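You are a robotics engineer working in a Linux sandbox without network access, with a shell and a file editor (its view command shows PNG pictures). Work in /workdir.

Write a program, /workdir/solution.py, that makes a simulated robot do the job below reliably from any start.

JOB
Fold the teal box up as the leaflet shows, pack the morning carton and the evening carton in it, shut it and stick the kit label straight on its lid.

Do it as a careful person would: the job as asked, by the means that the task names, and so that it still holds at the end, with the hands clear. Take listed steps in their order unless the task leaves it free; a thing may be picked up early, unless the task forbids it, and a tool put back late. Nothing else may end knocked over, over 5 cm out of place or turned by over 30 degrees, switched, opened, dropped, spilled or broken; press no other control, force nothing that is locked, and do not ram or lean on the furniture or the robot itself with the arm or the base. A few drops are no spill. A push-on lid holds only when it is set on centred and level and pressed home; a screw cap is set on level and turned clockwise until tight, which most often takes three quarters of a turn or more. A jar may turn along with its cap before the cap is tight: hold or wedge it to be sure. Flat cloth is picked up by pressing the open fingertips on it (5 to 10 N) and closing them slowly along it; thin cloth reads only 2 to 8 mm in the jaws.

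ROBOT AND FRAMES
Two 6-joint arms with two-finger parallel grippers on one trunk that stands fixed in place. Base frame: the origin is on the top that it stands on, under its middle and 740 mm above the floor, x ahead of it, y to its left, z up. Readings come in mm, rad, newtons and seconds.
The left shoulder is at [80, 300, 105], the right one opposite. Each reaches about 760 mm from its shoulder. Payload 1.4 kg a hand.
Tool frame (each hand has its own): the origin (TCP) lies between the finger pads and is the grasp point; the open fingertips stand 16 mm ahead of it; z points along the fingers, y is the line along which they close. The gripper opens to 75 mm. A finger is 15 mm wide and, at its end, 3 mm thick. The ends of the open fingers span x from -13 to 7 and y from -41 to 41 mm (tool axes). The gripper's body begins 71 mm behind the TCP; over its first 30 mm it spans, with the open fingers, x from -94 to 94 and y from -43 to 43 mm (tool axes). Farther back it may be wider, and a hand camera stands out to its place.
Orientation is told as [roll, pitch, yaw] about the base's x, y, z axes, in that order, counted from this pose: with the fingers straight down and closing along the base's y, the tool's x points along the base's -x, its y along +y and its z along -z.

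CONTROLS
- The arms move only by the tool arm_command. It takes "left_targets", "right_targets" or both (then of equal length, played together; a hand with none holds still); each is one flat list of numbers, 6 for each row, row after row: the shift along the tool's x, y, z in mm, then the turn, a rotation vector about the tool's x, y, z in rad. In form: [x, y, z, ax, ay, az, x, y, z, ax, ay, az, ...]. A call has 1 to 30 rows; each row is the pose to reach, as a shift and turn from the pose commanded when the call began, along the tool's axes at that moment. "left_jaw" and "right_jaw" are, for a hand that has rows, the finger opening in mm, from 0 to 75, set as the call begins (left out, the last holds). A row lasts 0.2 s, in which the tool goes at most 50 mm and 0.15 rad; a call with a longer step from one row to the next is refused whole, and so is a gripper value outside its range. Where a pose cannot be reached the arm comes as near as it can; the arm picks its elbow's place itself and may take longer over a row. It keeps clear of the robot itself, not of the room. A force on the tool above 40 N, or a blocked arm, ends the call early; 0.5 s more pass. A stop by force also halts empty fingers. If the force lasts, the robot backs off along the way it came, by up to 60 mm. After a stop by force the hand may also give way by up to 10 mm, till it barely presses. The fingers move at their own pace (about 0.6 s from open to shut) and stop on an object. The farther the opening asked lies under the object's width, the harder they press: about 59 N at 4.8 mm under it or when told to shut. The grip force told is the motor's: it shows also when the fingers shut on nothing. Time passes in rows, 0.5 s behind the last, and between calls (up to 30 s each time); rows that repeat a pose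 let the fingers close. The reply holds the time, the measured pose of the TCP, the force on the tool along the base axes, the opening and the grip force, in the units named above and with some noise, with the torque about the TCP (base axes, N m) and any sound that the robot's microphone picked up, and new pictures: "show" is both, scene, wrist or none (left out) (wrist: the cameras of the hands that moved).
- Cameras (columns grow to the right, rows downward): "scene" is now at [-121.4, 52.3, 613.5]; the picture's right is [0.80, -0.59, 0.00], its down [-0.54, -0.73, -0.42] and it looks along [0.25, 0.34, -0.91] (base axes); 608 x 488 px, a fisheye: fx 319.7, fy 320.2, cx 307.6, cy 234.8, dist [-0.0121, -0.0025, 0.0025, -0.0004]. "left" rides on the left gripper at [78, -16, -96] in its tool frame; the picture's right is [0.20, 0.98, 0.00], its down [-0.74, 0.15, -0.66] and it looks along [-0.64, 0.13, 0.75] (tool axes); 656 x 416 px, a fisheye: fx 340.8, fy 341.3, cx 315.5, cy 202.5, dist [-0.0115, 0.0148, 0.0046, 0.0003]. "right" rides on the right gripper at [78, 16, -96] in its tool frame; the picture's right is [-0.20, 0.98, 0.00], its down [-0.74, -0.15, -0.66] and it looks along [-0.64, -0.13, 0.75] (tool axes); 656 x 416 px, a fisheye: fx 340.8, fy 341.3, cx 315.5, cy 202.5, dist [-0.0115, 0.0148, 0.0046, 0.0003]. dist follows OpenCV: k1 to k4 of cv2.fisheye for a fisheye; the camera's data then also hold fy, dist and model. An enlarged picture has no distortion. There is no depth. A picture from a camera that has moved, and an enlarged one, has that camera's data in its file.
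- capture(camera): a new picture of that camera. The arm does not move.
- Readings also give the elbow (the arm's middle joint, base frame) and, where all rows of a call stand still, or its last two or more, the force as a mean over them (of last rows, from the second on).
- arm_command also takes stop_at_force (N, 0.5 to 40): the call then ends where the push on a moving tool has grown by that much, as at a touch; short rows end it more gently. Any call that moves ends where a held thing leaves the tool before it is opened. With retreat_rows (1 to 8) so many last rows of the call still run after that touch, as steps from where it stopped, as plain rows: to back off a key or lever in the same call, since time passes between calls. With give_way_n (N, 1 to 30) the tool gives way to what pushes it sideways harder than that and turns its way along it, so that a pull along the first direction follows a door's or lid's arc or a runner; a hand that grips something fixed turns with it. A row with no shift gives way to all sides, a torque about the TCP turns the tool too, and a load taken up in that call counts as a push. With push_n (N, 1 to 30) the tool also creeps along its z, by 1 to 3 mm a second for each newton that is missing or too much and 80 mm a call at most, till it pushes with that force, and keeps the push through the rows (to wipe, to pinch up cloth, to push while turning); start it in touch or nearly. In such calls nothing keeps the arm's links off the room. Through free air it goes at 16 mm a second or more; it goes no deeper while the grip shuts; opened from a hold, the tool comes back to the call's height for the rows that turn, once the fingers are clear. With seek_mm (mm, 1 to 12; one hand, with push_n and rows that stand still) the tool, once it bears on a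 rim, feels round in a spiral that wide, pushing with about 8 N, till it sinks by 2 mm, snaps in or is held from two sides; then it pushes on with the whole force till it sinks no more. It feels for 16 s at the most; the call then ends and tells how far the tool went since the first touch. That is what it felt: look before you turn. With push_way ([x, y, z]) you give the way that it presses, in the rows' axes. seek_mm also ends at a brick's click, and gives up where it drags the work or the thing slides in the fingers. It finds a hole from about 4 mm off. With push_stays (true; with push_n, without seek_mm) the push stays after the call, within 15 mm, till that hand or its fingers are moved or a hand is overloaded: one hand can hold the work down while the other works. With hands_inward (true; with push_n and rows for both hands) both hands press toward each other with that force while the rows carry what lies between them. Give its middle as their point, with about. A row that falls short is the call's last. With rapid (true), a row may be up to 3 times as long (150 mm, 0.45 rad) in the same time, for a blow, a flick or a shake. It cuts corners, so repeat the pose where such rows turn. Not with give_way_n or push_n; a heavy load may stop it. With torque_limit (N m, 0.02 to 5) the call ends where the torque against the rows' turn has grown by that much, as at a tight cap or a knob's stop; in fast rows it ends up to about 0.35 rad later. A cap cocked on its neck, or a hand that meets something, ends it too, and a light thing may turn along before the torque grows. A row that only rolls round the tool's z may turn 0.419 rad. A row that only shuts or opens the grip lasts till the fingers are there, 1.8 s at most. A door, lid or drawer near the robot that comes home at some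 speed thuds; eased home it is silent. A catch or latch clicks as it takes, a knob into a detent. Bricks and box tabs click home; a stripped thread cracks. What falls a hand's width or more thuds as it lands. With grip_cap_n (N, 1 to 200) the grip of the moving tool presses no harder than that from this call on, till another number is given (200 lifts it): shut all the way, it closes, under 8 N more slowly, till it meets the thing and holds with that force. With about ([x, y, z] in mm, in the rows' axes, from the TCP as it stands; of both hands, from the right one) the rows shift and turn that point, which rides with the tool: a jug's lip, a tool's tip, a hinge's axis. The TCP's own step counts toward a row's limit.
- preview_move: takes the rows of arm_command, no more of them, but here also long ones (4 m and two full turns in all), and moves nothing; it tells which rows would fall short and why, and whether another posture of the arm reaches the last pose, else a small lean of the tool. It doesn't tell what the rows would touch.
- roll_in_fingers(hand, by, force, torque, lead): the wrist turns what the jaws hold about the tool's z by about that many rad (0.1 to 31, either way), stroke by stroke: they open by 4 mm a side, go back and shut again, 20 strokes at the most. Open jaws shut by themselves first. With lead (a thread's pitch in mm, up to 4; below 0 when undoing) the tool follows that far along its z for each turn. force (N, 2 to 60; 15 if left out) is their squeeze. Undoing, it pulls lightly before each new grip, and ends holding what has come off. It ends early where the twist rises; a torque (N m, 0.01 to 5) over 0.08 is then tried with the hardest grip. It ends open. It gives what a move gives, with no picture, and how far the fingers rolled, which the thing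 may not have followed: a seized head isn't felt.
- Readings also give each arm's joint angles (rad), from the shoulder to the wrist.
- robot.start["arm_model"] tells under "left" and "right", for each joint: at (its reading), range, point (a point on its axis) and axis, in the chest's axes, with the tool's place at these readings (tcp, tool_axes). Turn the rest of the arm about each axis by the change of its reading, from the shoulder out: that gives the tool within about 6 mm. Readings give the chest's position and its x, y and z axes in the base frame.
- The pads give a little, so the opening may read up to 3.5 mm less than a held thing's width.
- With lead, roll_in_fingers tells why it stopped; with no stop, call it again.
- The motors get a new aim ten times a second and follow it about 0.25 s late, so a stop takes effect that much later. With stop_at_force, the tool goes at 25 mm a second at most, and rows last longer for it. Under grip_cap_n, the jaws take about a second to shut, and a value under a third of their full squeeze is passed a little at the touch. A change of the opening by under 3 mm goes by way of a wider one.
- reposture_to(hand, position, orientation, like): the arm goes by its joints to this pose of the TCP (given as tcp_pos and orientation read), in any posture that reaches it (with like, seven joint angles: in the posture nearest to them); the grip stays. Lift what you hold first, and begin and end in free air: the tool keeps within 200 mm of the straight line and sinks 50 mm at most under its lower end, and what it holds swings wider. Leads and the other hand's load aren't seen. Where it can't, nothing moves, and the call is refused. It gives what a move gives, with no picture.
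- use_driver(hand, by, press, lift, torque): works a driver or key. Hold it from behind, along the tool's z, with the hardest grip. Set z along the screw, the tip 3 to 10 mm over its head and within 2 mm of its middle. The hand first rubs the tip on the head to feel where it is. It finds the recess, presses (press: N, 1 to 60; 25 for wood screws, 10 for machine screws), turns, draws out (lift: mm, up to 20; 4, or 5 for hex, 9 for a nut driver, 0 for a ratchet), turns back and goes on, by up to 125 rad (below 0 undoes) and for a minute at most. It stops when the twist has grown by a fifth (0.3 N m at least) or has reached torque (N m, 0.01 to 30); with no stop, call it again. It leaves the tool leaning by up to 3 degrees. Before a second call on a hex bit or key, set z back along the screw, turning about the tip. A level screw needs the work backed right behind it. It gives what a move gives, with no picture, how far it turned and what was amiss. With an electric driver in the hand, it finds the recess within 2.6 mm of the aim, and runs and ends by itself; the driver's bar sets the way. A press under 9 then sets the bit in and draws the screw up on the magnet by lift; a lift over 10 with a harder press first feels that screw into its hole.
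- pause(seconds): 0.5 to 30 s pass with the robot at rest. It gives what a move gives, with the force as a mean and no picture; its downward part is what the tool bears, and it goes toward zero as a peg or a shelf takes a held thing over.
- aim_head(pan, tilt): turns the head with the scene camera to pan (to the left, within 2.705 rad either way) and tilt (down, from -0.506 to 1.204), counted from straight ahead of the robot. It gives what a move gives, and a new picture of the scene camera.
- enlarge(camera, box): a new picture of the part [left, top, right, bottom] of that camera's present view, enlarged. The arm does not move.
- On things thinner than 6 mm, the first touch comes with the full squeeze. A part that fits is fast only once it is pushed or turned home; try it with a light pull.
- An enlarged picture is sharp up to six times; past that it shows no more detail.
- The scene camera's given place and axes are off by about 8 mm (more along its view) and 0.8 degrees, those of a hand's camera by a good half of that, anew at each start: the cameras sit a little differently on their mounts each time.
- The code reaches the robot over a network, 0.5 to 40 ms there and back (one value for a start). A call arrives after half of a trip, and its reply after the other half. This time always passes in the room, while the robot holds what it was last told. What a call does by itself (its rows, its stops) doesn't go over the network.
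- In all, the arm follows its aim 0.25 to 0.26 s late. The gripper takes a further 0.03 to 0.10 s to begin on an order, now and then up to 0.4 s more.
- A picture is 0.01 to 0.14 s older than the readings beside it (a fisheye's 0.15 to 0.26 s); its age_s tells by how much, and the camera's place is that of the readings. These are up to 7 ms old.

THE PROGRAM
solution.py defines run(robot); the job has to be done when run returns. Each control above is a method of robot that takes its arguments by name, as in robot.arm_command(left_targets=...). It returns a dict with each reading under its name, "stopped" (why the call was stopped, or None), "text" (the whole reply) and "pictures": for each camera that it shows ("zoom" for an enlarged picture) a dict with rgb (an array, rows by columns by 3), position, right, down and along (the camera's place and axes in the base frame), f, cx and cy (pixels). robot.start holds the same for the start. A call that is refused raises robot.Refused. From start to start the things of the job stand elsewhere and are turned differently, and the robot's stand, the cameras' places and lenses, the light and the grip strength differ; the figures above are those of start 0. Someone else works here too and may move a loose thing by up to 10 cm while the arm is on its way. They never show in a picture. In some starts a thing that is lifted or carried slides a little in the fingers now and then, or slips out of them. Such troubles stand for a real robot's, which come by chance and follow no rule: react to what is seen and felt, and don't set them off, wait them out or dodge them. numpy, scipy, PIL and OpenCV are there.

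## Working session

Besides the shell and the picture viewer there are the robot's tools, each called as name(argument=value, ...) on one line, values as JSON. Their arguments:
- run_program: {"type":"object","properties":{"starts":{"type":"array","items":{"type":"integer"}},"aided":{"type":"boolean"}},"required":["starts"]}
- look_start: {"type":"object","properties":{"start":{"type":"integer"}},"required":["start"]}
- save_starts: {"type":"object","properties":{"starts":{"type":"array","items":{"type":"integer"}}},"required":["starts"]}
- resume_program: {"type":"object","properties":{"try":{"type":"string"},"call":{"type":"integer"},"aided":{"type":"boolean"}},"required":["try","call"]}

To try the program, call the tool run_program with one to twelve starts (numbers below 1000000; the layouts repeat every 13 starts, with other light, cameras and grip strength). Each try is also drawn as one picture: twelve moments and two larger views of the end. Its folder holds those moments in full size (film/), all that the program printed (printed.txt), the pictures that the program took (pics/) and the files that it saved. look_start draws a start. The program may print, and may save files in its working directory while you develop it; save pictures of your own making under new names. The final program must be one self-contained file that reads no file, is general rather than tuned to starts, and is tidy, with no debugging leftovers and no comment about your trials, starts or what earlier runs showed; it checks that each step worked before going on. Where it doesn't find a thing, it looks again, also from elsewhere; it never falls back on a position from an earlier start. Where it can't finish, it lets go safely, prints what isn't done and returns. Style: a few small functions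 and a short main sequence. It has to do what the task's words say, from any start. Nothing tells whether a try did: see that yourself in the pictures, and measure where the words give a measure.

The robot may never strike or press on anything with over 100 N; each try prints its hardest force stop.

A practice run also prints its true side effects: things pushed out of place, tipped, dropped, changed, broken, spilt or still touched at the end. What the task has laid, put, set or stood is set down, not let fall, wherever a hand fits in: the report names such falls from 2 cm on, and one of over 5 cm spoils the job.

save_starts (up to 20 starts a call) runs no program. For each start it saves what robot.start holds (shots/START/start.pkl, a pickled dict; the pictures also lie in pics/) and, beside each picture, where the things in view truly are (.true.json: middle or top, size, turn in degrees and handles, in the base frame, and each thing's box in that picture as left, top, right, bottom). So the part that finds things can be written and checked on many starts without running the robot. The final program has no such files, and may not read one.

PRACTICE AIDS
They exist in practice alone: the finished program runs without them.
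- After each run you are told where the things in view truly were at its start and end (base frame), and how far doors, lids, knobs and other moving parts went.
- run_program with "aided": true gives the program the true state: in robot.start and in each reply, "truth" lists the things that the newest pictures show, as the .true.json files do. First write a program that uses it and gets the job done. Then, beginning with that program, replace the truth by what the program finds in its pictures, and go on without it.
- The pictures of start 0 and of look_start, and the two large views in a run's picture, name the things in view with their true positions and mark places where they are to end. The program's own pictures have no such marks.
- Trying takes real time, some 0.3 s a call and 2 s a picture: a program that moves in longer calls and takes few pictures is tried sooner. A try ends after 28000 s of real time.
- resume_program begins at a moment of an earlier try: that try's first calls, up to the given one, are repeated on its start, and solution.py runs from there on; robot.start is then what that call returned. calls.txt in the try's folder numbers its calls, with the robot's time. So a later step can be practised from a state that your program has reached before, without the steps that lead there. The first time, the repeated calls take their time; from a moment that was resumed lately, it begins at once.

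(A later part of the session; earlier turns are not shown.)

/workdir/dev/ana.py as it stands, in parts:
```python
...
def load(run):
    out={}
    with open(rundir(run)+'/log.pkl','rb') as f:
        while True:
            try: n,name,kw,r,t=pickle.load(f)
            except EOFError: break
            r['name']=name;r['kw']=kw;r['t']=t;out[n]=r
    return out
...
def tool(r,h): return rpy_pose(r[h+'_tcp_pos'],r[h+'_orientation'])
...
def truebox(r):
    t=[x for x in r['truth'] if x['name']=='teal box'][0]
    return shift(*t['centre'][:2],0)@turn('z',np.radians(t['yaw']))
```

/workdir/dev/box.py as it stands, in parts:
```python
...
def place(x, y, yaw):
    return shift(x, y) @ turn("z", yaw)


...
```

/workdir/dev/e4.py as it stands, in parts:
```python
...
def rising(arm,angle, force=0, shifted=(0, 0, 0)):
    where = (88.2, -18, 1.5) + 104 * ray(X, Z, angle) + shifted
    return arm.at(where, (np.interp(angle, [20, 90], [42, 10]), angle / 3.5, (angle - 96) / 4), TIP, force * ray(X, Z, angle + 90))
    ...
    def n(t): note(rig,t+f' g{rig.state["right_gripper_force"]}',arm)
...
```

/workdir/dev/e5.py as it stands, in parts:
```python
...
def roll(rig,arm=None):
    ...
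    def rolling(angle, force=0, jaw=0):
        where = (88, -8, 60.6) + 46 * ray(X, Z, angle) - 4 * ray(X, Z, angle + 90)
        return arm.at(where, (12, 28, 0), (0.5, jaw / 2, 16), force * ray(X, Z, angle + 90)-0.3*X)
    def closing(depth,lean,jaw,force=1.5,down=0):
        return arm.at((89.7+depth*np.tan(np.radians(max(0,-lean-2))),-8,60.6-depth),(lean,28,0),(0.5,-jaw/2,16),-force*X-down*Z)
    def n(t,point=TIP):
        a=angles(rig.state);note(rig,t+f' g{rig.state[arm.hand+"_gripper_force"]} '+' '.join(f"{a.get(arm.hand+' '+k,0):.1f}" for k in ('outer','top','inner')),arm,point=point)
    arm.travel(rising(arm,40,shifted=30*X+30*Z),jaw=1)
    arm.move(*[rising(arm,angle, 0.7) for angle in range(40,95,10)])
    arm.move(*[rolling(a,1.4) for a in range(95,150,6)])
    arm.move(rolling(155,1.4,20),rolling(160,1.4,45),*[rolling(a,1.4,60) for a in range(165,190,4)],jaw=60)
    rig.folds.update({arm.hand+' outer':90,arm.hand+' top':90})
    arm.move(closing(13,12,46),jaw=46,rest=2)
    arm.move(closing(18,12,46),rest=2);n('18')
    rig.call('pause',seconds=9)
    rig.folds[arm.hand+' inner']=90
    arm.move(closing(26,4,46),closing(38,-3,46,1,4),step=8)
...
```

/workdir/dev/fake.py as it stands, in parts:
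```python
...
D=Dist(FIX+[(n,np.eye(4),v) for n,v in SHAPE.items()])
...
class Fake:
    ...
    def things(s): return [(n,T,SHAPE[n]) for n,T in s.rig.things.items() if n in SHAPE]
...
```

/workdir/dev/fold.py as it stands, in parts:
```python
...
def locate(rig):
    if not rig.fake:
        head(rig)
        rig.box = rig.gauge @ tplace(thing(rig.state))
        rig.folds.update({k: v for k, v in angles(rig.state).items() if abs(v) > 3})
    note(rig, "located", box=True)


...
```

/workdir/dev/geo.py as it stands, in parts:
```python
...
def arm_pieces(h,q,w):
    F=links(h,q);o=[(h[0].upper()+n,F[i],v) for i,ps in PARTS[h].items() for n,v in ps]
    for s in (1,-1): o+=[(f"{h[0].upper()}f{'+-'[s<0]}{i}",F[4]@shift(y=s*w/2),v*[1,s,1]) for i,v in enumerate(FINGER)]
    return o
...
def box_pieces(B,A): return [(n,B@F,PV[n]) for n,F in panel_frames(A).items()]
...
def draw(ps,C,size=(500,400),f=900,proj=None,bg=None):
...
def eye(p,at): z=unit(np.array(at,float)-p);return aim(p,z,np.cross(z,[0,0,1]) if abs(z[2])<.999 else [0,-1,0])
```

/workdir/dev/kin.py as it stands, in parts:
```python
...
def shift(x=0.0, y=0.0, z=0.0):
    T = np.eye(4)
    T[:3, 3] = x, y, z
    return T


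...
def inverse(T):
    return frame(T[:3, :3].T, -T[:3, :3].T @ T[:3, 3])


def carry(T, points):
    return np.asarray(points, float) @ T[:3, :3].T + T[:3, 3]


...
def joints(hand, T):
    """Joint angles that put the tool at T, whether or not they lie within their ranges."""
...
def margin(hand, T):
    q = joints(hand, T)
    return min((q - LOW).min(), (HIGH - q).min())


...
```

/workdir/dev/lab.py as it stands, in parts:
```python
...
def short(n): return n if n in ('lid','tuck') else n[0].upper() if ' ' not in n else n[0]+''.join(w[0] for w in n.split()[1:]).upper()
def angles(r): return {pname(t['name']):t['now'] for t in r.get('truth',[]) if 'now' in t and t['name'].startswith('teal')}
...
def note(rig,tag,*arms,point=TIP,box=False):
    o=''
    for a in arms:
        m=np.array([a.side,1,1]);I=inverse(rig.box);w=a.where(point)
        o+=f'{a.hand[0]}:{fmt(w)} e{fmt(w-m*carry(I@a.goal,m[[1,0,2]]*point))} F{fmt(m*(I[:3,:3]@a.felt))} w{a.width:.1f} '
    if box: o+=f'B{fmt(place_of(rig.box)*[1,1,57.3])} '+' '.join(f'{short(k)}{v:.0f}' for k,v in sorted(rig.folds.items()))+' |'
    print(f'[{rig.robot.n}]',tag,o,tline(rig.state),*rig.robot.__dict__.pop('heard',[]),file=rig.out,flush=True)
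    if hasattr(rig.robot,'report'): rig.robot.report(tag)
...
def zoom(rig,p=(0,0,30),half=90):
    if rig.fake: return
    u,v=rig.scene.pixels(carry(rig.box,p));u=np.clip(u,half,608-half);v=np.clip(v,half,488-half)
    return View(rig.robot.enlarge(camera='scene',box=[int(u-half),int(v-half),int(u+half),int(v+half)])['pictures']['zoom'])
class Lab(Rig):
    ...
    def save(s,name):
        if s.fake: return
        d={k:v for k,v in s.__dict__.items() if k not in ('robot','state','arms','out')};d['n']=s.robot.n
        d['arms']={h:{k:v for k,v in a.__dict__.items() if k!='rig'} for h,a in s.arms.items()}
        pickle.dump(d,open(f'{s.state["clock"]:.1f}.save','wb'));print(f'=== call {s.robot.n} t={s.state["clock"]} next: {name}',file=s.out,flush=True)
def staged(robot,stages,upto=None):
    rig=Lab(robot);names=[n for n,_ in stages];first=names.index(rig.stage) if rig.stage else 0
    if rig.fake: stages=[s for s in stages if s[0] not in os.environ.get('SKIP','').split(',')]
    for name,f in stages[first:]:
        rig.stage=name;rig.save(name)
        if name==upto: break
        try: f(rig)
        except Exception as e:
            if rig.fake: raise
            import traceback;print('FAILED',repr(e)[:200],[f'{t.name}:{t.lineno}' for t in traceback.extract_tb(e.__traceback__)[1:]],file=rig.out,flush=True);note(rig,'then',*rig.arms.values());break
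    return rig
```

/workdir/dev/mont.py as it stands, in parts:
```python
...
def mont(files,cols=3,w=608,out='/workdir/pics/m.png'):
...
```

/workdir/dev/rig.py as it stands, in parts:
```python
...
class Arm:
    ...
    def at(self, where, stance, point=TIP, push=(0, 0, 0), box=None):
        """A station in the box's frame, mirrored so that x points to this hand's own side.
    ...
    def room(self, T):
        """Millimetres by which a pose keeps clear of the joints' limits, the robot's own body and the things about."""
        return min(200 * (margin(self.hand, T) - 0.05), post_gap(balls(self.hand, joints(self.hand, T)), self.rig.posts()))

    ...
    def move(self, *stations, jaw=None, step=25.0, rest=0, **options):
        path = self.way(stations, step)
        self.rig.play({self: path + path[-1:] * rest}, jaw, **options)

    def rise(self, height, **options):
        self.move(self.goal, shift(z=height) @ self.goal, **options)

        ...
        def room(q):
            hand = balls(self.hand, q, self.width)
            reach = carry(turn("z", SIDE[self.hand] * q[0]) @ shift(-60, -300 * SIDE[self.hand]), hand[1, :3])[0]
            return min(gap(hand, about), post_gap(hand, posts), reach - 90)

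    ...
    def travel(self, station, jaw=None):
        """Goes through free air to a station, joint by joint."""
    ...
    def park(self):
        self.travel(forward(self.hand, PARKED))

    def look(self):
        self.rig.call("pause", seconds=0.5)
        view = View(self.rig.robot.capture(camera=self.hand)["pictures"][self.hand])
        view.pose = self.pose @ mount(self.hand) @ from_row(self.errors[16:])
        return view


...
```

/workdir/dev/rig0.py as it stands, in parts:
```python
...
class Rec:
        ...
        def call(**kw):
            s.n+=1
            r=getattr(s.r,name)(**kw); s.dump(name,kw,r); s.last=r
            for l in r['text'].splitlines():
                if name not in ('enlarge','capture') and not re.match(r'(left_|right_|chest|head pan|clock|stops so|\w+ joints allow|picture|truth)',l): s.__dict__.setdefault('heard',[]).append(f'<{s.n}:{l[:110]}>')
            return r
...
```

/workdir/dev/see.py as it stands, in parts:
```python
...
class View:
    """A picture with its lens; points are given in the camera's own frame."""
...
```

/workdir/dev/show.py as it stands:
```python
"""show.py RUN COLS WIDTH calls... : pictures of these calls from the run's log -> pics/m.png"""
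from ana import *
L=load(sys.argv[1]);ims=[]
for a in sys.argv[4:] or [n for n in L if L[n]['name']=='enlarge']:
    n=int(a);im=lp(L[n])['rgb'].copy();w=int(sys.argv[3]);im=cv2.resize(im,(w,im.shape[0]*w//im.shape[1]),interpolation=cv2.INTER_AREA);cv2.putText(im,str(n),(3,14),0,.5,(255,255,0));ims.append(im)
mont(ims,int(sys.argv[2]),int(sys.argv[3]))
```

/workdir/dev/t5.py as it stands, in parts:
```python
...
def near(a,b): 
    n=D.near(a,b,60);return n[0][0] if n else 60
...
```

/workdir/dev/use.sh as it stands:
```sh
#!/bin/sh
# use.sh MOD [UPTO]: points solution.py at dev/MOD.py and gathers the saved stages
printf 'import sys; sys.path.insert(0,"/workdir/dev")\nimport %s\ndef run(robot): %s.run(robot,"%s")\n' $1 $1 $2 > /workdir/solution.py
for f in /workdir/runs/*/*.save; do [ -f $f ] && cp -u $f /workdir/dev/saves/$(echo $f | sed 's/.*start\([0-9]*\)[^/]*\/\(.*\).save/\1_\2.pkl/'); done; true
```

View /workdir/runs/046_start10/film.png

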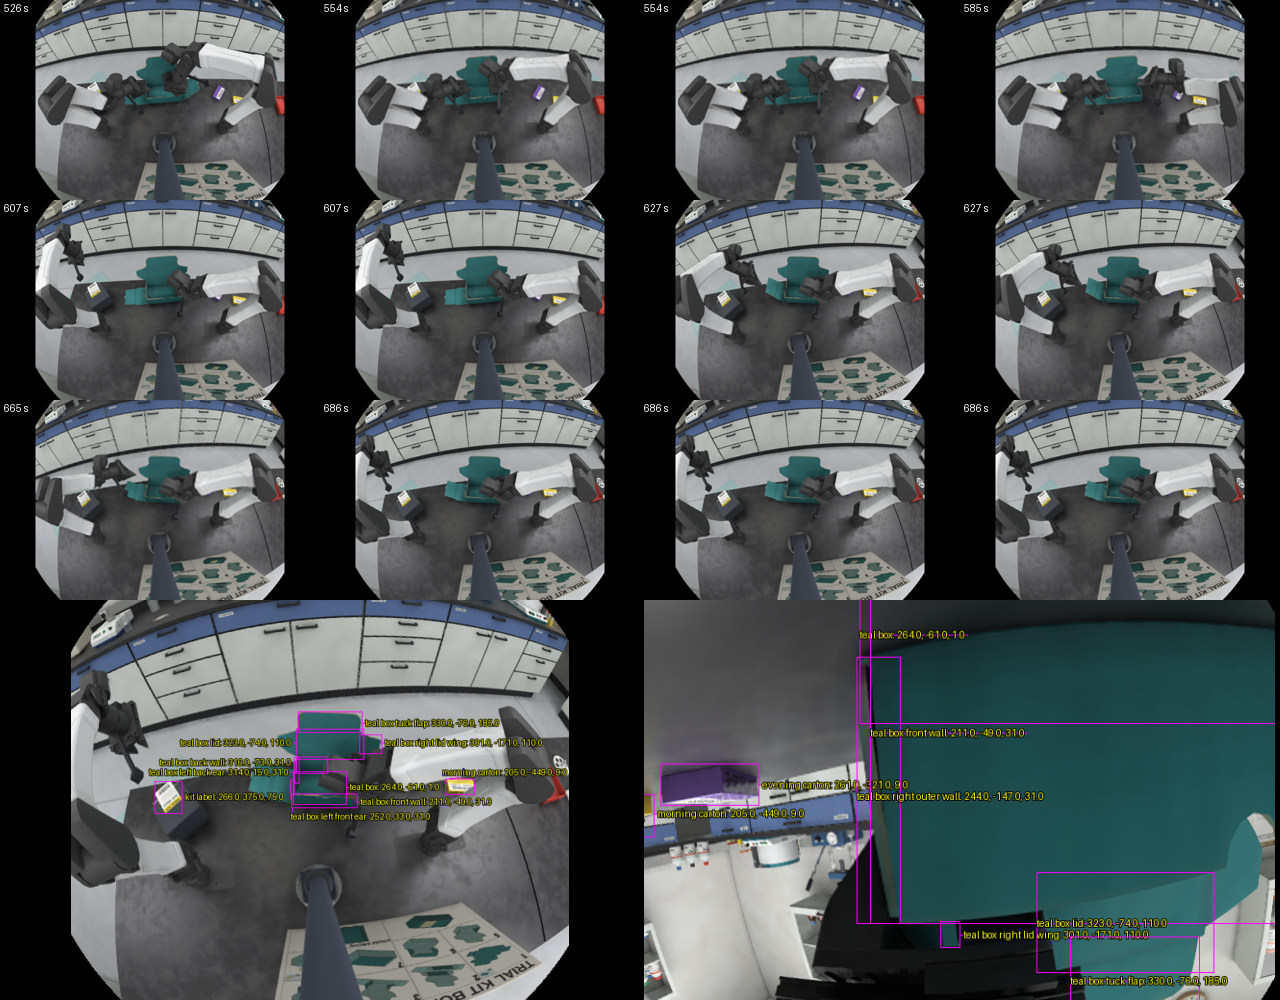

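```bash
cd /workdir/dev; cat > t6.py <<'E'
from fake import *
from fold import *
from lab import *
from e4 import rising
from mont import mont
os.makedirs('/tmp/fake_start10',exist_ok=True);os.chdir('/tmp/fake_start10')
rig=Lab(Fake(10));W=rig.arms['left'];rig.box=place(264,-59,np.radians(-102.6))
F={'front':85,'back':85,'right outer':90,'right top':90,'right inner':90,'left front ear':85,'left back ear':85,'right front ear':90,'right back ear':90,'left top':9,'left inner':8}
ims=[]
for a in (40,50,60,70,80,90):
    T=rising(W,a)[0];p=arm_pieces('left',joints('left',T),0)
    for O in range(41,95):
        F['left outer']=O;n=D.near(p,box_pieces(rig.box,F),12)
        if not n or n[0][0]>0: break
    print(a,O,n[:4])
    for e in ((-110,-400,90),(-400,0,200)): ims.append(draw(p+box_pieces(rig.box,F),eye(carry(rig.box,e),carry(rig.box,[-110,0,70])),f=700)[0])
mont(ims[:8],4,380)
E
python3 t6.py
```

```text
40 41 [(7.2, 'Lf-1', 'left inner'), (11.1, 'Lf+0', 'left inner')]
50 48 [(1.8, 'Lf-0', 'left inner'), (6.1, 'Lf+0', 'left inner'), (6.4, 'Lf-1', 'left inner'), (9.9, 'Lf+1', 'left inner')]
60 41 []
70 41 []
80 41 []
90 41 []
```

View /workdir/pics/m.png

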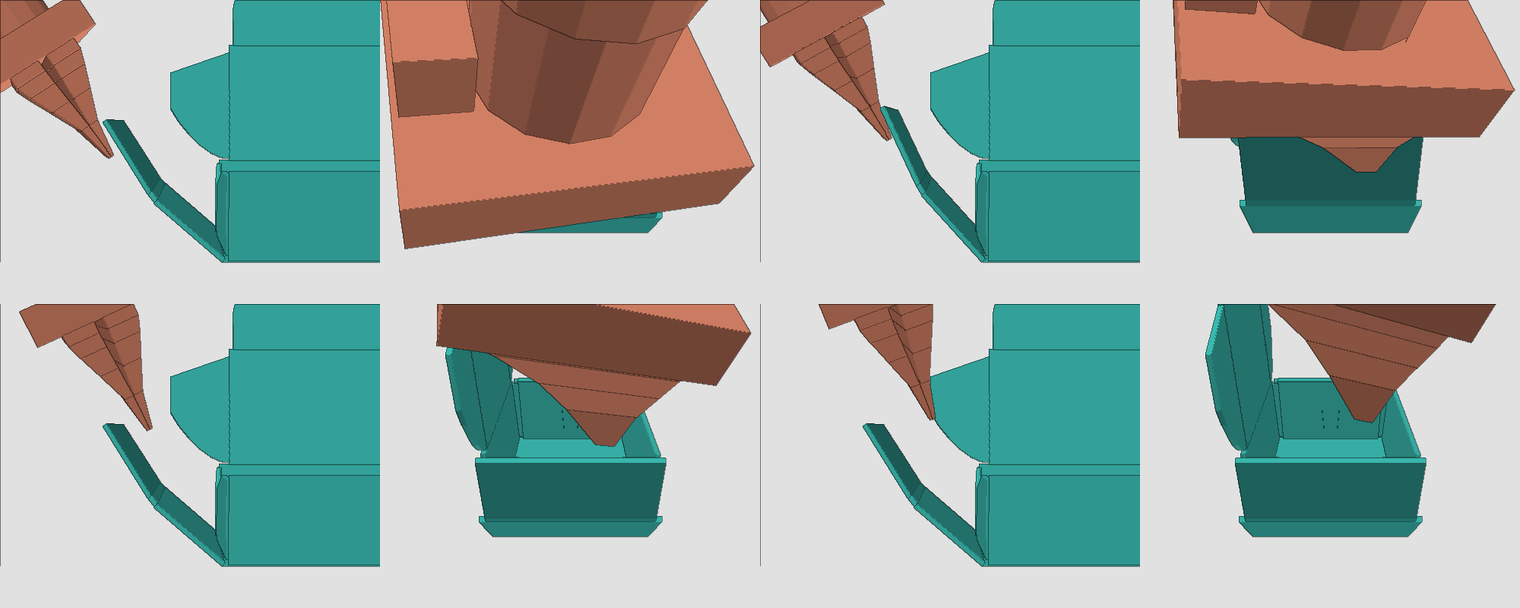

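```bash
cd /workdir/dev; python3 -c "
from ana import *
L=load('046')
for n in (278,279,284,285):
  B=truebox(L[n]);print(n)
  for t in L[n]['truth']:
    if 'left' in t['name'] or 'front wall' in t['name']: print('  ',t['name'],t['now'],'c',carry(inverse(B),t['centre']).round(1),'p',carry(inverse(B),t['pivot']).round(1))
  print('  tip',carry(inverse(B)@tool(L[n],'left'),[0,0,16]).round(1),L[n]['left_force'],L[n]['left_wrist_torque'])
print(np.reshape(L[284]['kw']['left_targets'],(-1,6)).round(2))
"; python3 show.py 046 1 900 280
```

```text
278
   teal box left inner wall 7.8 c [-132.     0.6   86. ] p [-123.8    0.3   59. ]
   teal box left wall top 8.6 c [-122.8    0.5   56. ] p [-120.6   -0.1   53. ]
   teal box left outer wall 55.9 c [-104.3    0.3   28. ] p [-87.9  -0.3   3. ]
   teal box left lid wing 0.1 c [-96.8  61.2 112. ] p [-75.3  60.7 110. ]
   teal box left front ear 84.4 c [-86.3 -31.6  33. ] p [-84.7 -53.8  34. ]
  tip [-142.6  -12.8   92.2] [0.4, 1.3, -3.3] [-0.05, -0.01, -0.03]
279
   teal box left inner wall 5.8 c [-83.7  -0.4  97. ] p [-89.    0.5  69. ]
   teal box left wall top 6.7 c [-90.    0.3  65. ] p [-90.    0.3  62. ]
   teal box left lid wing 0.1 c [-97.8  61.  111. ] p [-76.2  60.5 109. ]
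   teal box left front ear 89.1 c [-85.3 -31.4  33. ] p [-84.7 -53.8  33. ]
   teal box left outer wall 87.9 c [-88.8  -0.5  32. ] p [-87.9  -0.3   3. ]
  tip [-92.8 -11.5 104.5] [-2.0, 4.3, -3.3] [-0.07, -0.05, -0.04]
284
   teal box left inner wall 26.7 c [-99.5  -0.4  86. ] p [-113.8   -0.6   61. ]
   teal box left wall top 30.5 c [-113.8   -0.6   58. ] p [-114.8   -0.8   54. ]
   teal box left lid wing 0.1 c [-99.1  60.3 110. ] p [-77.5  60.1 108. ]
   teal box left front ear 87.3 c [-86.  -32.2  31. ] p [-84.9 -54.5  32. ]
  tip [-93.7 -17.4 111.4] [-1.8, 2.7, 0.8] [-0.08, 0.0, -0.09]
285
   teal box left front ear 87.3 c [-86.  -32.2  31. ] p [-84.9 -54.5  32. ]
   teal box left back ear 88.6 c [-85.1  30.6  31. ] p [-85.2  53.2  32. ]
   teal box left lid wing 0.1 c [-99.1  60.3 110. ] p [-77.5  60.1 108. ]
   teal box left outer wall 40.7 c [-110.6   -0.9   21. ] p [-88.1  -0.8   1. ]
   teal box front wall 85.0 c [  0.2 -54.3  31. ] p [  0.5 -51.2   2. ]
   teal box left wall top 9.4 c [-135.4   -0.5   43. ] p [-133.2   -1.    40. ]
  tip [-61.8  -9.2  83.9] [0.9, 0.3, 2.1] [0.03, 0.04, -0.07]
[[  4.53  -2.19  23.25  -0.01   0.01   0.  ]
 [  9.35  -5.1   45.19  -0.01   0.01  -0.  ]
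 [  6.74 -21.75  36.4   -0.02  -0.05   0.05]
 [ 10.04 -30.33  34.57  -0.06  -0.08   0.08]
 [ 12.53 -39.52  34.47  -0.09  -0.11   0.11]
 [ 15.02 -48.73  34.33  -0.13  -0.14   0.14]
 [ 17.73 -57.75  35.78  -0.16  -0.17   0.18]
 [ 20.41 -66.21  38.1   -0.2   -0.2    0.21]
 [ 23.13 -72.01  45.3   -0.25  -0.21   0.24]
 [ 26.03 -80.55  48.39  -0.28  -0.24   0.28]
 [ 29.05 -88.33  52.92  -0.32  -0.27   0.31]
 [ 32.1  -96.11  57.43  -0.36  -0.3    0.35]]
```

View /workdir/pics/m.png

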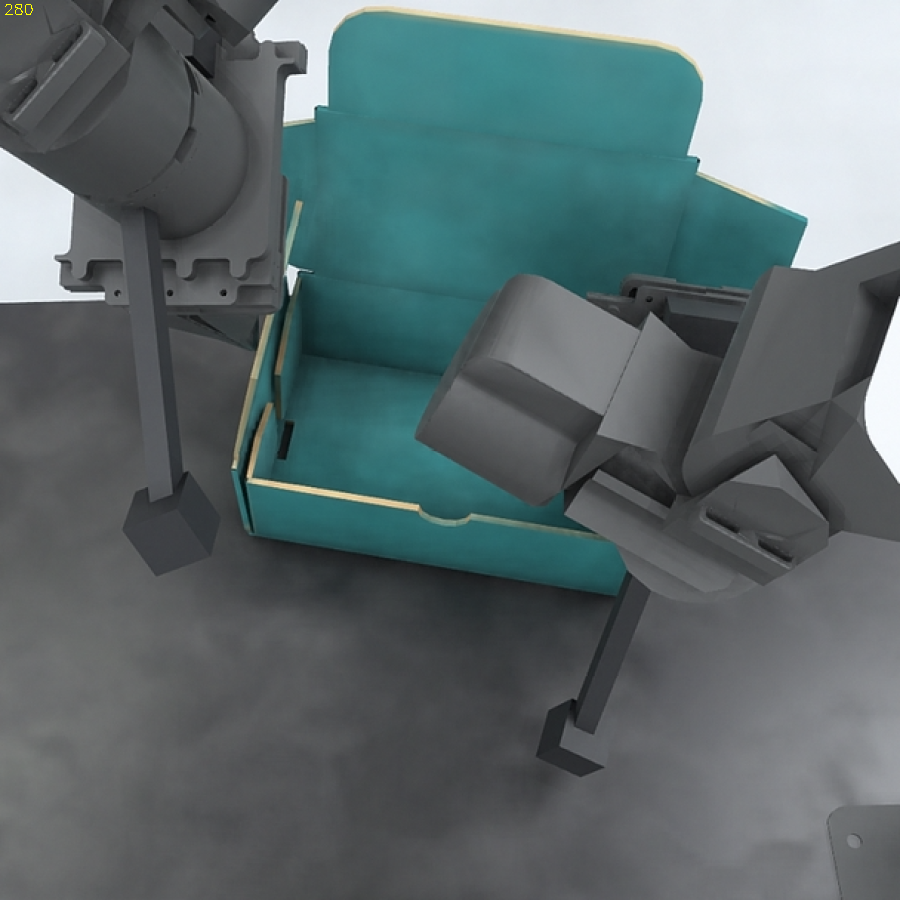

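```bash
cd /workdir/dev; cat > e7.py <<'E'
from e6 import *
def steps(rig):
    arm=rig.arms['left']
    arm.travel(rising(arm,40,shifted=30*X+30*Z),jaw=1)
    for a in (40,50,58,64,70,76,82):
        arm.move(rising(arm,a,0.7));note(rig,f'{a} '+str({short(k):v for k,v in angles(rig.state).items() if 'left' in k}),arm)
        if a in (50,76): zoom(rig,(-100,0,50),45)
def run(robot,upto=None): staged(robot,[('roll2',steps),('x',0)],upto)
E
sh use.sh e7 x
```

```text
(no output)
```

resume_program(try="046_start10", call=282, aided=true)

```text
start 10: the program ran to its end; ended at 634 s after 10 calls; force stops 0; side effects: tk box right side is still touched; tk box right inner is still touched; tk box left inner is still touched; picture: runs/047_start10/film.png
truly, at the start (base frame, mm): teal box middle [262.0, -20.0, 2.0], turned 93.0 degrees; morning carton middle [205.0, -449.0, 9.0], turned 78.0 degrees; teal box inside top [258.0, -20.0, 3.0], turned 93.0 degrees; evening carton middle [261.0, -321.0, 9.0], turned 141.0 degrees; kit label middle [266.0, 375.0, 75.0], turned 127.0 degrees; label feeder middle [234.0, 351.0, 38.0], turned 127.0 degrees; teal box left inner wall middle [273.0, -202.0, 2.0], turned to -0.0 degrees (shut 90.0, open 0.0); teal box left wall top middle [271.0, -170.0, 2.0], turned to -0.0 degrees (shut 90.0, open 0.0); teal box left front ear middle [348.0, -122.0, 2.0], turned to -0.0 degrees (shut 90.0, open 0.0); teal box right inner wall middle [251.0, 163.0, 2.0], turned to -0.0 degrees (shut 90.0, open 0.0); teal box left outer wall middle [269.0, -138.0, 2.0], turned to -0.0 degrees (shut 90.0, open 0.0); teal box right front ear middle [335.0, 92.0, 2.0], turned to -0.0 degrees (shut 90.0, open 0.0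); teal box right wall top middle [253.0, 131.0, 2.0], turned to -0.0 degrees (shut 90.0, open 0.0); teal box right outer wall middle [255.0, 98.0, 2.0], turned to -0.0 degrees (shut 90.0, open 0.0); teal box left back ear middle [189.0, -132.0, 2.0], turned to 0.0 degrees (shut 90.0, open 0.0); teal box front wall middle [342.0, -15.0, 2.0], turned to 0.0 degrees (shut 90.0, open 0.0)
truly, at the end (base frame, mm): teal box middle [263.0, -63.0, 2.0], turned -103.0 degrees; morning carton middle [205.0, -449.0, 9.0], turned 78.0 degrees; evening carton middle [261.0, -321.0, 9.0], turned 141.0 degrees; kit label middle [266.0, 375.0, 75.0], turned 127.0 degrees; teal box right outer wall middle [243.0, -149.0, 31.0], turned to 90.4 degrees (shut 90.0, open 0.0); teal box right inner wall middle [245.0, -143.0, 31.0], turned to 85.7 degrees (shut 90.0, open 0.0); teal box right wall top middle [244.0, -145.0, 60.0], turned to 94.8 degrees (shut 90.0, open 0.0); teal box right back ear middle [275.0, -153.0, 31.0], turned to 90.0 degrees (shut 90.0, open 0.0); teal box left inner wall middle [288.0, 48.0, 82.0], turned to 39.9 degrees (shut 90.0, open 0.0); teal box left wall top middle [290.0, 58.0, 52.0], turned to 19.5 degrees (shut 90.0, open 0.0); teal box left lid wing middle [344.0, 20.0, 110.0], turned to 0.1 degrees (shut 90.0, open 0.0); teal box left front ear middle [251.0, 28.0, 31.0], turned to 87.3 degrees (shut 90.0, open 0.0); teal box right lid wing middle [301.0, -173.0, 110.0], turned to -0.4 degrees (shut 90.0, open 0.0); teal box back wall middle [315.0, -75.0, 31.0], turned to 85.2 degrees (shut 90.0, open 0.0); teal box front wall middle [210.0, -51.0, 31.0], turned to 85.0 degrees (shut 90.0, open 0.0); teal box left outer wall middle [286.0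, 40.0, 25.0], turned to 53.7 degrees (shut 90.0, open 0.0)
truly, parts that move: teal box left inner wall turns from 90 (shut) to 0 (open) degrees: -0 at the start, -0 to 39.9 on the way, 39.9 at the end; teal box left wall top turns from 90 (shut) to 0 (open) degrees: -0 at the start, -0 to 19.5 on the way, 19.5 at the end; teal box left front ear turns from 90 (shut) to 0 (open) degrees: -0 at the start, -0 to 89.1 on the way, 87.3 at the end; teal box right inner wall turns from 90 (shut) to 0 (open) degrees: -0 at the start, -0 to 85.7 on the way, 85.7 at the end; teal box left outer wall turns from 90 (shut) to 0 (open) degrees: -0 at the start, -0 to 87.9 on the way, 53.7 at the end; teal box right front ear turns from 90 (shut) to 0 (open) degrees: -0 at the start, -0 to 90 on the way, 90 at the end; teal box right wall top turns from 90 (shut) to 0 (open) degrees: -0 at the start, -0 to 95.2 on the way, 94.8 at the end; teal box right outer wall turns from 90 (shut) to 0 (open) degrees: -0 at the start, -0 to 90.4 on the way, 90.4 at the end
```

```bash
cd /workdir/dev; cut -c1-170 ../runs/047*/out.txt
```

```text
=== call 282 t=626.7 next: roll2
[284] 40 {'lI': 18.3, 'lT': 17.3, 'lO': 19.1, 'lFE': 87.3} l:(178.5 -15.9 69.9) e(10.6 2.1 1.5) F(-6.8 0.9 -5.4) w0.0  box[263,-63,2]-103/0 B85 F85 lFE87 lI18 lO19 lT17 r
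[285] 50 {'lI': 32.9, 'lT': 18.2, 'lO': 24.7, 'lFE': 87.3} l:(155.8 -16.7 86.8) e(0.7 1.3 5.6) F(-3.1 0.6 -4.0) w0.0  box[263,-63,2]-103/0 B85 F85 lFE87 lI33 lO25 lT18 rB
[287] 58 {'lI': 33.2, 'lT': 18.1, 'lW': 0.1, 'lO': 33.0} l:(142.8 -17.5 96.9) e(-0.5 0.5 7.2) F(-3.0 0.9 -5.0) w0.0  box[263,-63,2]-103/0 B85 F85 lI33 lO33 lT18 rBE90 rFE
[288] 64 {'lI': 33.9, 'lT': 18.3, 'lW': 0.1, 'lFE': 87.3} l:(133.3 -17.7 102.2) e(-0.5 0.3 7.2) F(-2.4 0.8 -4.3) w0.0  box[263,-63,2]-103/0 B85 F85 lFE87 lI34 lT18 rBE90 
[289] 70 {'lI': 31.8, 'lT': 17.0, 'lW': 0.1, 'lFE': 87.3} l:(120.9 -18.3 109.7) e(-2.8 -0.3 10.5) F(-2.1 1.2 -4.8) w0.0  box[263,-63,2]-103/0 B85 F85 lFE87 lI32 lT17 rBE9
[290] 76 {'lI': 37.2, 'lT': 19.2, 'lW': 0.1, 'lFE': 87.3} l:(108.8 -18.0 109.5) e(-4.6 -0.0 7.1) F(-1.1 1.1 -3.3) w0.0  box[263,-63,2]-103/0 B85 F85 lFE87 lI37 lT19 rBE90
[292] 82 {'lI': 39.9, 'lT': 19.5, 'lW': 0.1, 'lFE': 87.3} l:(98.1 -18.2 110.3) e(-4.5 -0.2 5.8) F(-0.6 0.8 -2.4) w0.0  box[263,-63,2]-103/0 B85 F85 lFE87 lI40 lT20 rBE90 
=== call 292 t=633.5 next: x
```

```bash
cd /workdir/dev
sed -i 's/arm.travel(rising(arm,40,shifted=30\*X+30\*Z),jaw=1)/arm.travel(rising(arm,25,shifted=35*X+30*Z),jaw=1)/; s/for angle in range(40,95,10)\])$/for angle in (25,*range(30,95,10))])/' e5.py; sed -i 's/where = (88.2, -18, 1.5)/where = (88.2, -26, 1.5)/' e4.py; grep -n rising e5.py; sh use.sh e6 pack
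```

```text
11:    arm.travel(rising(arm,25,shifted=35*X+30*Z),jaw=1)
12:    arm.move(*[rising(arm,angle, 0.7) for angle in (25,*range(30,95,10))])
```

resume_program(try="046_start10", call=282, aided=true)

```text
start 10: the program ran to its end; ended at 654 s after 10 calls; force stops 0; side effects: tk box right side is still touched; tk box right inner is still touched; tk box left side is still touched; tk box left inner is still touched; picture: runs/048_start10/film.png
truly, at the start (base frame, mm): teal box middle [262.0, -20.0, 2.0], turned 93.0 degrees; morning carton middle [205.0, -449.0, 9.0], turned 78.0 degrees; teal box inside top [258.0, -20.0, 3.0], turned 93.0 degrees; evening carton middle [261.0, -321.0, 9.0], turned 141.0 degrees; kit label middle [266.0, 375.0, 75.0], turned 127.0 degrees; label feeder middle [234.0, 351.0, 38.0], turned 127.0 degrees; teal box left inner wall middle [273.0, -202.0, 2.0], turned to -0.0 degrees (shut 90.0, open 0.0); teal box left wall top middle [271.0, -170.0, 2.0], turned to -0.0 degrees (shut 90.0, open 0.0); teal box left front ear middle [348.0, -122.0, 2.0], turned to -0.0 degrees (shut 90.0, open 0.0); teal box right inner wall middle [251.0, 163.0, 2.0], turned to -0.0 degrees (shut 90.0, open 0.0); teal box left outer wall middle [269.0, -138.0, 2.0], turned to -0.0 degrees (shut 90.0, open 0.0); teal box right front ear middle [335.0, 92.0, 2.0], turned to -0.0 degrees (shut 90.0, open 0.0); teal box right wall top middle [253.0, 131.0, 2.0], turned to -0.0 degrees (shut 90.0, open 0.0); teal box right outer wall middle [255.0, 98.0, 2.0], turned to -0.0 degrees (shut 90.0, open 0.0); teal box left back ear middle [189.0, -132.0, 2.0], turned to 0.0 degrees (shut 90.0, open 0.0); teal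 box front wall middle [342.0, -15.0, 2.0], turned to 0.0 degrees (shut 90.0, open 0.0)
truly, at the end (base frame, mm): teal box middle [264.0, -56.0, 2.0], turned -102.0 degrees; morning carton middle [205.0, -449.0, 9.0], turned 78.0 degrees; teal box inside top [268.0, -57.0, 4.0], turned -102.0 degrees; evening carton middle [261.0, -321.0, 9.0], turned 141.0 degrees; kit label middle [266.0, 375.0, 75.0], turned 127.0 degrees; teal box right inner wall middle [247.0, -137.0, 32.0], turned to 85.7 degrees (shut 90.0, open 0.0); teal box right outer wall middle [245.0, -143.0, 32.0], turned to 89.6 degrees (shut 90.0, open 0.0); teal box left front ear middle [251.0, 33.0, 32.0], turned to 89.4 degrees (shut 90.0, open 0.0); teal box left outer wall middle [283.0, 30.0, 32.0], turned to 89.5 degrees (shut 90.0, open 0.0); teal box left inner wall middle [281.0, 23.0, 33.0], turned to 97.2 degrees (shut 90.0, open 0.0); teal box right wall top middle [246.0, -140.0, 61.0], turned to 94.8 degrees (shut 90.0, open 0.0); teal box right back ear middle [277.0, -146.0, 32.0], turned to 89.4 degrees (shut 90.0, open 0.0); teal box right front ear middle [215.0, -133.0, 32.0], turned to 89.4 degrees (shut 90.0, open 0.0); teal box left wall top middle [282.0, 27.0, 62.0], turned to 82.0 degrees (shut 90.0, open 0.0); teal box left back ear middle [313.0, 20.0, 32.0], turned to 89.4 degrees (shut 90.0, open 0.0); teal box front wall middle [211.0, -45.0, 31.0], turned to 84.9 degrees (shut 90.0, open 0.0)
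truly, parts that move: teal box left inner wall turns from 90 (shut) to 0 (open) degrees: -0 at the start, -0 to 97.2 on the way, 97.2 at the end; teal box left wall top turns from 90 (shut) to 0 (open) degrees: -0 at the start, -0 to 95.8 on the way, 82 at the end; teal box left front ear turns from 90 (shut) to 0 (open) degrees: -0 at the start, -0 to 90.5 on the way, 89.4 at the end; teal box right inner wall turns from 90 (shut) to 0 (open) degrees: -0 at the start, -0 to 85.7 on the way, 85.7 at the end; teal box left outer wall turns from 90 (shut) to 0 (open) degrees: -0 at the start, -0 to 90.4 on the way, 89.5 at the end; teal box right front ear turns from 90 (shut) to 0 (open) degrees: -0 at the start, -0 to 89.5 on the way, 89.4 at the end; teal box right wall top turns from 90 (shut) to 0 (open) degrees: -0 at the start, -0 to 95.1 on the way, 94.8 at the end; teal box right outer wall turns from 90 (shut) to 0 (open) degrees: -0 at the start, -0 to 89.9 on the way, 89.6 at the end
```

```bash
cd /workdir/dev; cut -c1-220 ../runs/048*/out.txt
```

```text
=== call 282 t=626.7 next: roll2
[288] 18 g0.2 90.4 92.3 9.3 l:(67.9 -9.4 50.2) e(0.7 -1.4 2.8) F(-2.1 1.1 -2.0) w46.1  box[263,-56,1]-102/0 F85 lBE91 lFE90 lI9 lO90 lT92 rBE89 rFE89 rI86 rO90 rT95
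[291] 36 g0.7 90.2 95.0 52.4 l:(71.6 -7.1 20.2) e(-0.8 0.9 -1.4) F(-0.2 -0.3 -2.3) w38.9  box[263,-57,1]-102/0 F85 lBE90 lFE90 lI52 lO90 lT95 rBE89 rFE89 rI86 rO90 rT95
FAILED Trouble('stopped in row 14 (left hand): the held thing left the tool; the commanded pose is now the measured one') ['roll2:29', 'roll:23', 'move:124', 'play:215']
[292] then l:(86.2 -9.2 14.9) e(0.0 0.0 0.0) F(-0.0 0.0 0.0) w19.0 r:(85.6 12.6 24.2) e(0.0 0.0 0.0) F(0.0 0.0 0.0) w8.9  box[264,-56,2]-102/0 F85 lBE89 lFE89 lI97 lO90 lT82 rBE89 rFE89 rI86 rO90 rT95 <292:heard: click> 
```

```bash
cd /workdir/dev; python3 -c "
from ana import *
L=load('048')
print(L[292]['text']);print({k:v for k,v in L[292]['kw'].items() if 'targets' not in k},len(L[292]['kw']['left_targets'])//6,L[291]['clock'])
"; tail -3 ../runs/048*/calls.txt; cat ../runs/048*/printed.txt; grep -h "left the tool" ../runs/*/out.txt | cut -c1-200
```

```text
clock: 653.6
left_tcp_pos: [268.9, 37.2, 29.2]
left_orientation: [0.024, -0.445, -0.249]
left_force: [-0.3, 1.1, -1.8]
left_wrist_torque: [-0.02, -0.03, -0.04]
left_gripper_width: 19.0
left_gripper_force: 0.1
left_joint angles: [0.97, 0.141, 0.0, 2.068, 0.604, 1.878, 0.675]
left_elbow: [92.2, 253.5, 365.6]
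right_tcp_pos: [244.5, -137.2, 35.0]
right_orientation: [0.011, -0.864, -0.213]
right_force: [0.3, -0.1, -1.0]
right_wrist_torque: [-0.02, -0.05, -0.01]
right_gripper_width: 8.9
right_gripper_force: 37.5
right_joint angles: [1.117, -0.244, 0.0, 2.524, 0.576, 2.398, 1.199]
right_elbow: [41.5, -339.3, 359.8]
left joints allow a turn about the tool's z of: [0.873, -1.396]
chest position: [-0.2, 0.0, 104.8]
chest axes: [[1.0, 0.0, 0.0], [0.0, 1.0, 0.0], [0.0, 0.0, 1.0]]
head pan, tilt: [-0.15, 1.051]
heard: click
stopped in row 14 (left hand): the held thing left the tool; the commanded pose is now the measured one
{'grip_cap_n': 25, 'left_jaw': 8.9} 14 650.4
290 649.2 s arm_command
291 650.4 s arm_command
292 653.6 s arm_command
FAILED Trouble('stopped in row 3 (right hand): the held thing left the tool; the commanded pose is now the measured one') ['test:9', 'move:124', 'play:215']
[255] then l:(58.0 13.6 45.9) e(0.0 0.0 0.0) F(-0.0 0.0 0.0) w0.3 r:(82.4 -2.4 12.5) e(0.0 0.0 0.0) F(0.0 0.0 0.0) w17.9  box[269,-2,2]-86/0 B82 F81 lBE88 lFE87 rBE90 rFE90 rI108 rO90 rT69 <255:stoppe
FAILED Trouble('stopped in row 1 (right hand): the held thing left the tool; the commanded pose is now the measured one') ['roll:58', 'move:124', 'play:215']
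[251] then l:(58.2 13.1 44.6) e(0.0 0.0 0.0) F(-0.0 0.0 0.0) w0.0 r:(77.2 -9.9 7.3) e(0.0 0.0 0.0) F(0.0 0.0 0.0) w27.6  box[268,-4,2]-86/0 B84 F84 lBE84 lFE84 rBE89 rFE89 rI70 rO89 rT93 <251:stopped 
[256] jaw 10.4 g0.8 89.7 76.8 103.2 r:(84.8 -9.2 9.9) e(2.1 -1.2 -2.4) F(0.4 -1.2 1.9) w10.2  box[268,-4,2]-86/0 B82 F81 lBE84 lFE85 rBE89 rI103 rO90 rT77 <256:stopped in row 7 (right hand): the held 
[259] jaw 8.6 g0.7 90.2 75.2 104.8 r:(84.2 -9.4 10.2) e(1.5 -1.4 -2.1) F(0.4 -1.1 2.0) w10.0  box[268,-3,2]-86/0 B82 F82 lBE84 lFE85 rBE90 rI105 rO90 rT75 <259:stopped in row 12 (right hand): the held
FAILED Trouble('stopped in row 14 (left hand): the held thing left the tool; the commanded pose is now the measured one') ['roll2:29', 'roll:23', 'move:124', 'play:215']
[292] then l:(86.2 -9.2 14.9) e(0.0 0.0 0.0) F(-0.0 0.0 0.0) w19.0 r:(85.6 12.6 24.2) e(0.0 0.0 0.0) F(0.0 0.0 0.0) w8.9  box[264,-56,2]-102/0 F85 lBE89 lFE89 lI97 lO90 lT82 rBE89 rFE89 rI86 rO90 rT95
```

```bash
cd /workdir/dev
python3 - <<'E'
s=open('lab.py').read()
s=s.replace("note(rig,'then',*rig.arms.values());break","note(rig,'then',*rig.arms.values());rig.stage='fail';rig.save('fail');break")
open('lab.py','w').write(s)
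E
cat > e7.py <<'E'
from e6 import *
def roll2(rig):
    arm,holder=rig.arms['left'],rig.arms['right']
    try: roll(rig,arm)
    except Trouble:
        arm.move(arm.goal,jaw=30,rest=1);arm.rise(70)
        def top(z,f=0): return arm.at((80.5,-5,z),(66,25,0),(-4,-4.3,2),(0.1*f,0,-f))
        arm.travel(top(85),jaw=1)
        arm.move(top(70),top(65),top(63,2),top(62,9),step=5,rest=5);note(rig,'pressed',arm);arm.move(top(63),top(85))
    arm.park()
    holder.move(holder.goal,jaw=30,rest=2);holder.rise(65);note(rig,'free');holder.park();locate(rig);zoom(rig)
    rig.folds.update(front=83,back=83)
def label(rig):
    arm=rig.arms['left'];F=rig.things['feeder']
    rig.scene=View(rig.call('aim_head',pan=float(np.arctan2(F[1,3],F[0,3])),tilt=0.9)['pictures']['scene'])
    zoom(rig,carry(inverse(rig.box)@F,(0,-20,60)),50)
    T=F@aim((0,-70,112),(0,-0.25,-1),(0,1,0))@shift(z=-16);print(margin('left',T),file=rig.out)
    arm.travel(T,jaw=75);arm.look()
def run(robot,upto=None): staged(robot,[('roll2',roll2),('pack',label),('x',0)],upto)
E
sh use.sh e7 x
```

```text
(no output)
```

resume_program(try="046_start10", call=282, aided=true)

```text
start 10: the program ran to its end; ended at 686 s after 28 calls; force stops 0; side effects: none; picture: runs/049_start10/film.png
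truly, at the start (base frame, mm): teal box middle [262.0, -20.0, 2.0], turned 93.0 degrees; morning carton middle [205.0, -449.0, 9.0], turned 78.0 degrees; teal box inside top [258.0, -20.0, 3.0], turned 93.0 degrees; evening carton middle [261.0, -321.0, 9.0], turned 141.0 degrees; kit label middle [266.0, 375.0, 75.0], turned 127.0 degrees; label feeder middle [234.0, 351.0, 38.0], turned 127.0 degrees; teal box left inner wall middle [273.0, -202.0, 2.0], turned to -0.0 degrees (shut 90.0, open 0.0); teal box left wall top middle [271.0, -170.0, 2.0], turned to -0.0 degrees (shut 90.0, open 0.0); teal box left front ear middle [348.0, -122.0, 2.0], turned to -0.0 degrees (shut 90.0, open 0.0); teal box right inner wall middle [251.0, 163.0, 2.0], turned to -0.0 degrees (shut 90.0, open 0.0); teal box left outer wall middle [269.0, -138.0, 2.0], turned to -0.0 degrees (shut 90.0, open 0.0); teal box right front ear middle [335.0, 92.0, 2.0], turned to -0.0 degrees (shut 90.0, open 0.0); teal box right wall top middle [253.0, 131.0, 2.0], turned to -0.0 degrees (shut 90.0, open 0.0); teal box right outer wall middle [255.0, 98.0, 2.0], turned to -0.0 degrees (shut 90.0, open 0.0); teal box left back ear middle [189.0, -132.0, 2.0], turned to 0.0 degrees (shut 90.0, open 0.0); teal box front wall middle [342.0, -15.0, 2.0], turned to 0.0 degrees (shut 90.0, open 0.0)
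truly, at the end (base frame, mm): teal box middle [263.0, -57.0, 2.0], turned -102.0 degrees; morning carton middle [205.0, -449.0, 9.0], turned 78.0 degrees; teal box inside top [267.0, -58.0, 3.0], turned -102.0 degrees; evening carton middle [261.0, -321.0, 9.0], turned 141.0 degrees; kit label middle [266.0, 375.0, 75.0], turned 127.0 degrees; label feeder middle [234.0, 351.0, 38.0], turned 127.0 degrees; teal box right lid wing middle [302.0, -166.0, 110.0], turned to -0.4 degrees (shut 90.0, open 0.0); teal box right wall top middle [245.0, -140.0, 60.0], turned to 93.6 degrees (shut 90.0, open 0.0); teal box tuck flap middle [329.0, -71.0, 185.0], turned to 0.0 degrees (shut 90.0, open 0.0); teal box right outer wall middle [244.0, -143.0, 31.0], turned to 89.5 degrees (shut 90.0, open 0.0); teal box right inner wall middle [246.0, -136.0, 31.0], turned to 85.7 degrees (shut 90.0, open 0.0); teal box lid middle [322.0, -70.0, 110.0], turned to -0.3 degrees (shut 90.0, open 0.0); teal box back wall middle [316.0, -68.0, 31.0], turned to 85.2 degrees (shut 90.0, open 0.0); teal box left outer wall middle [285.0, 47.0, 25.0], turned to 52.0 degrees (shut 90.0, open 0.0); teal box left inner wall middle [283.0, 36.0, 60.0], turned to 63.5 degrees (shut 90.0, open 0.0); teal box left lid wing middle [343.0, 27.0, 110.0], turned to 0.1 degrees (shut 90.0, open 0.0)
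truly, parts that move: teal box left inner wall turns from 90 (shut) to 0 (open) degrees: -0 at the start, -0 to 109.1 on the way, 63.5 at the end; teal box left wall top turns from 90 (shut) to 0 (open) degrees: -0 at the start, -0 to 95.4 on the way, 53.4 at the end; teal box left front ear turns from 90 (shut) to 0 (open) degrees: -0 at the start, -0 to 91.1 on the way, 86.5 at the end; teal box right inner wall turns from 90 (shut) to 0 (open) degrees: -0 at the start, -0 to 85.7 on the way, 85.7 at the end; teal box left outer wall turns from 90 (shut) to 0 (open) degrees: -0 at the start, -0 to 90.5 on the way, 52 at the end; teal box right front ear turns from 90 (shut) to 0 (open) degrees: -0 at the start, -0 to 89.6 on the way, 89.4 at the end; teal box right wall top turns from 90 (shut) to 0 (open) degrees: -0 at the start, -0 to 95.1 on the way, 93.6 at the end; teal box right outer wall turns from 90 (shut) to 0 (open) degrees: -0 at the start, -0 to 90.1 on the way, 89.5 at the end
```

```bash
cd /workdir/dev; cut -c1-220 ../runs/049*/out.txt; sed -i "s/L\[n\]\['name'\]=='enlarge'/L[n]['name'] in ('enlarge','capture')/" show.py; python3 show.py 049 3 600
```

```text
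=== call 282 t=626.7 next: roll2
[288] 18 g0.0 90.5 93.2 9.0 l:(67.9 -10.3 49.6) e(0.7 -2.3 2.2) F(-2.0 1.1 -1.9) w46.2  box[263,-56,1]-102/0 F85 lBE91 lFE91 lI9 lO90 lT93 rBE89 rFE89 rI86 rO90 rT95
[291] 36 g0.3 90.2 95.1 53.2 l:(72.4 -7.4 20.3) e(0.0 0.6 -1.3) F(-0.5 0.1 -2.9) w38.9  box[263,-57,1]-102/0 F85 lBE90 lFE90 lI53 lO90 lT95 rBE89 rFE89 rI86 rO90 rT95
[297] pressed l:(63.6 -5.4 65.1) e(-1.8 -2.3 5.1) F(0.1 0.4 -9.0) w0.1  box[263,-57,1]-102/0 lBE90 lFE90 lI109 lO90 lT70 rBE89 rFE89 rI86 rO90 rT95 <292:stopped in row 11 (left hand): the held thing left the tool; the co
[301] free  box[263,-57,2]-102/0 B85 F85 lI64 rBE89 rFE89 rI86 rO90 rT94
[304] located B(264.4 -60.1 -102.6) B85 F85 lBE84 lFE84 lI90 lO90 lT53 rBE89 rFE89 rI86 rO90 rT94 | box[263,-57,2]-102/0 B85 lT53 rBE89 rFE89 rI86 rO90 rT94
=== call 305 t=681.8 next: pack
0.41855643562289924
=== call 310 t=686.4 next: x
```

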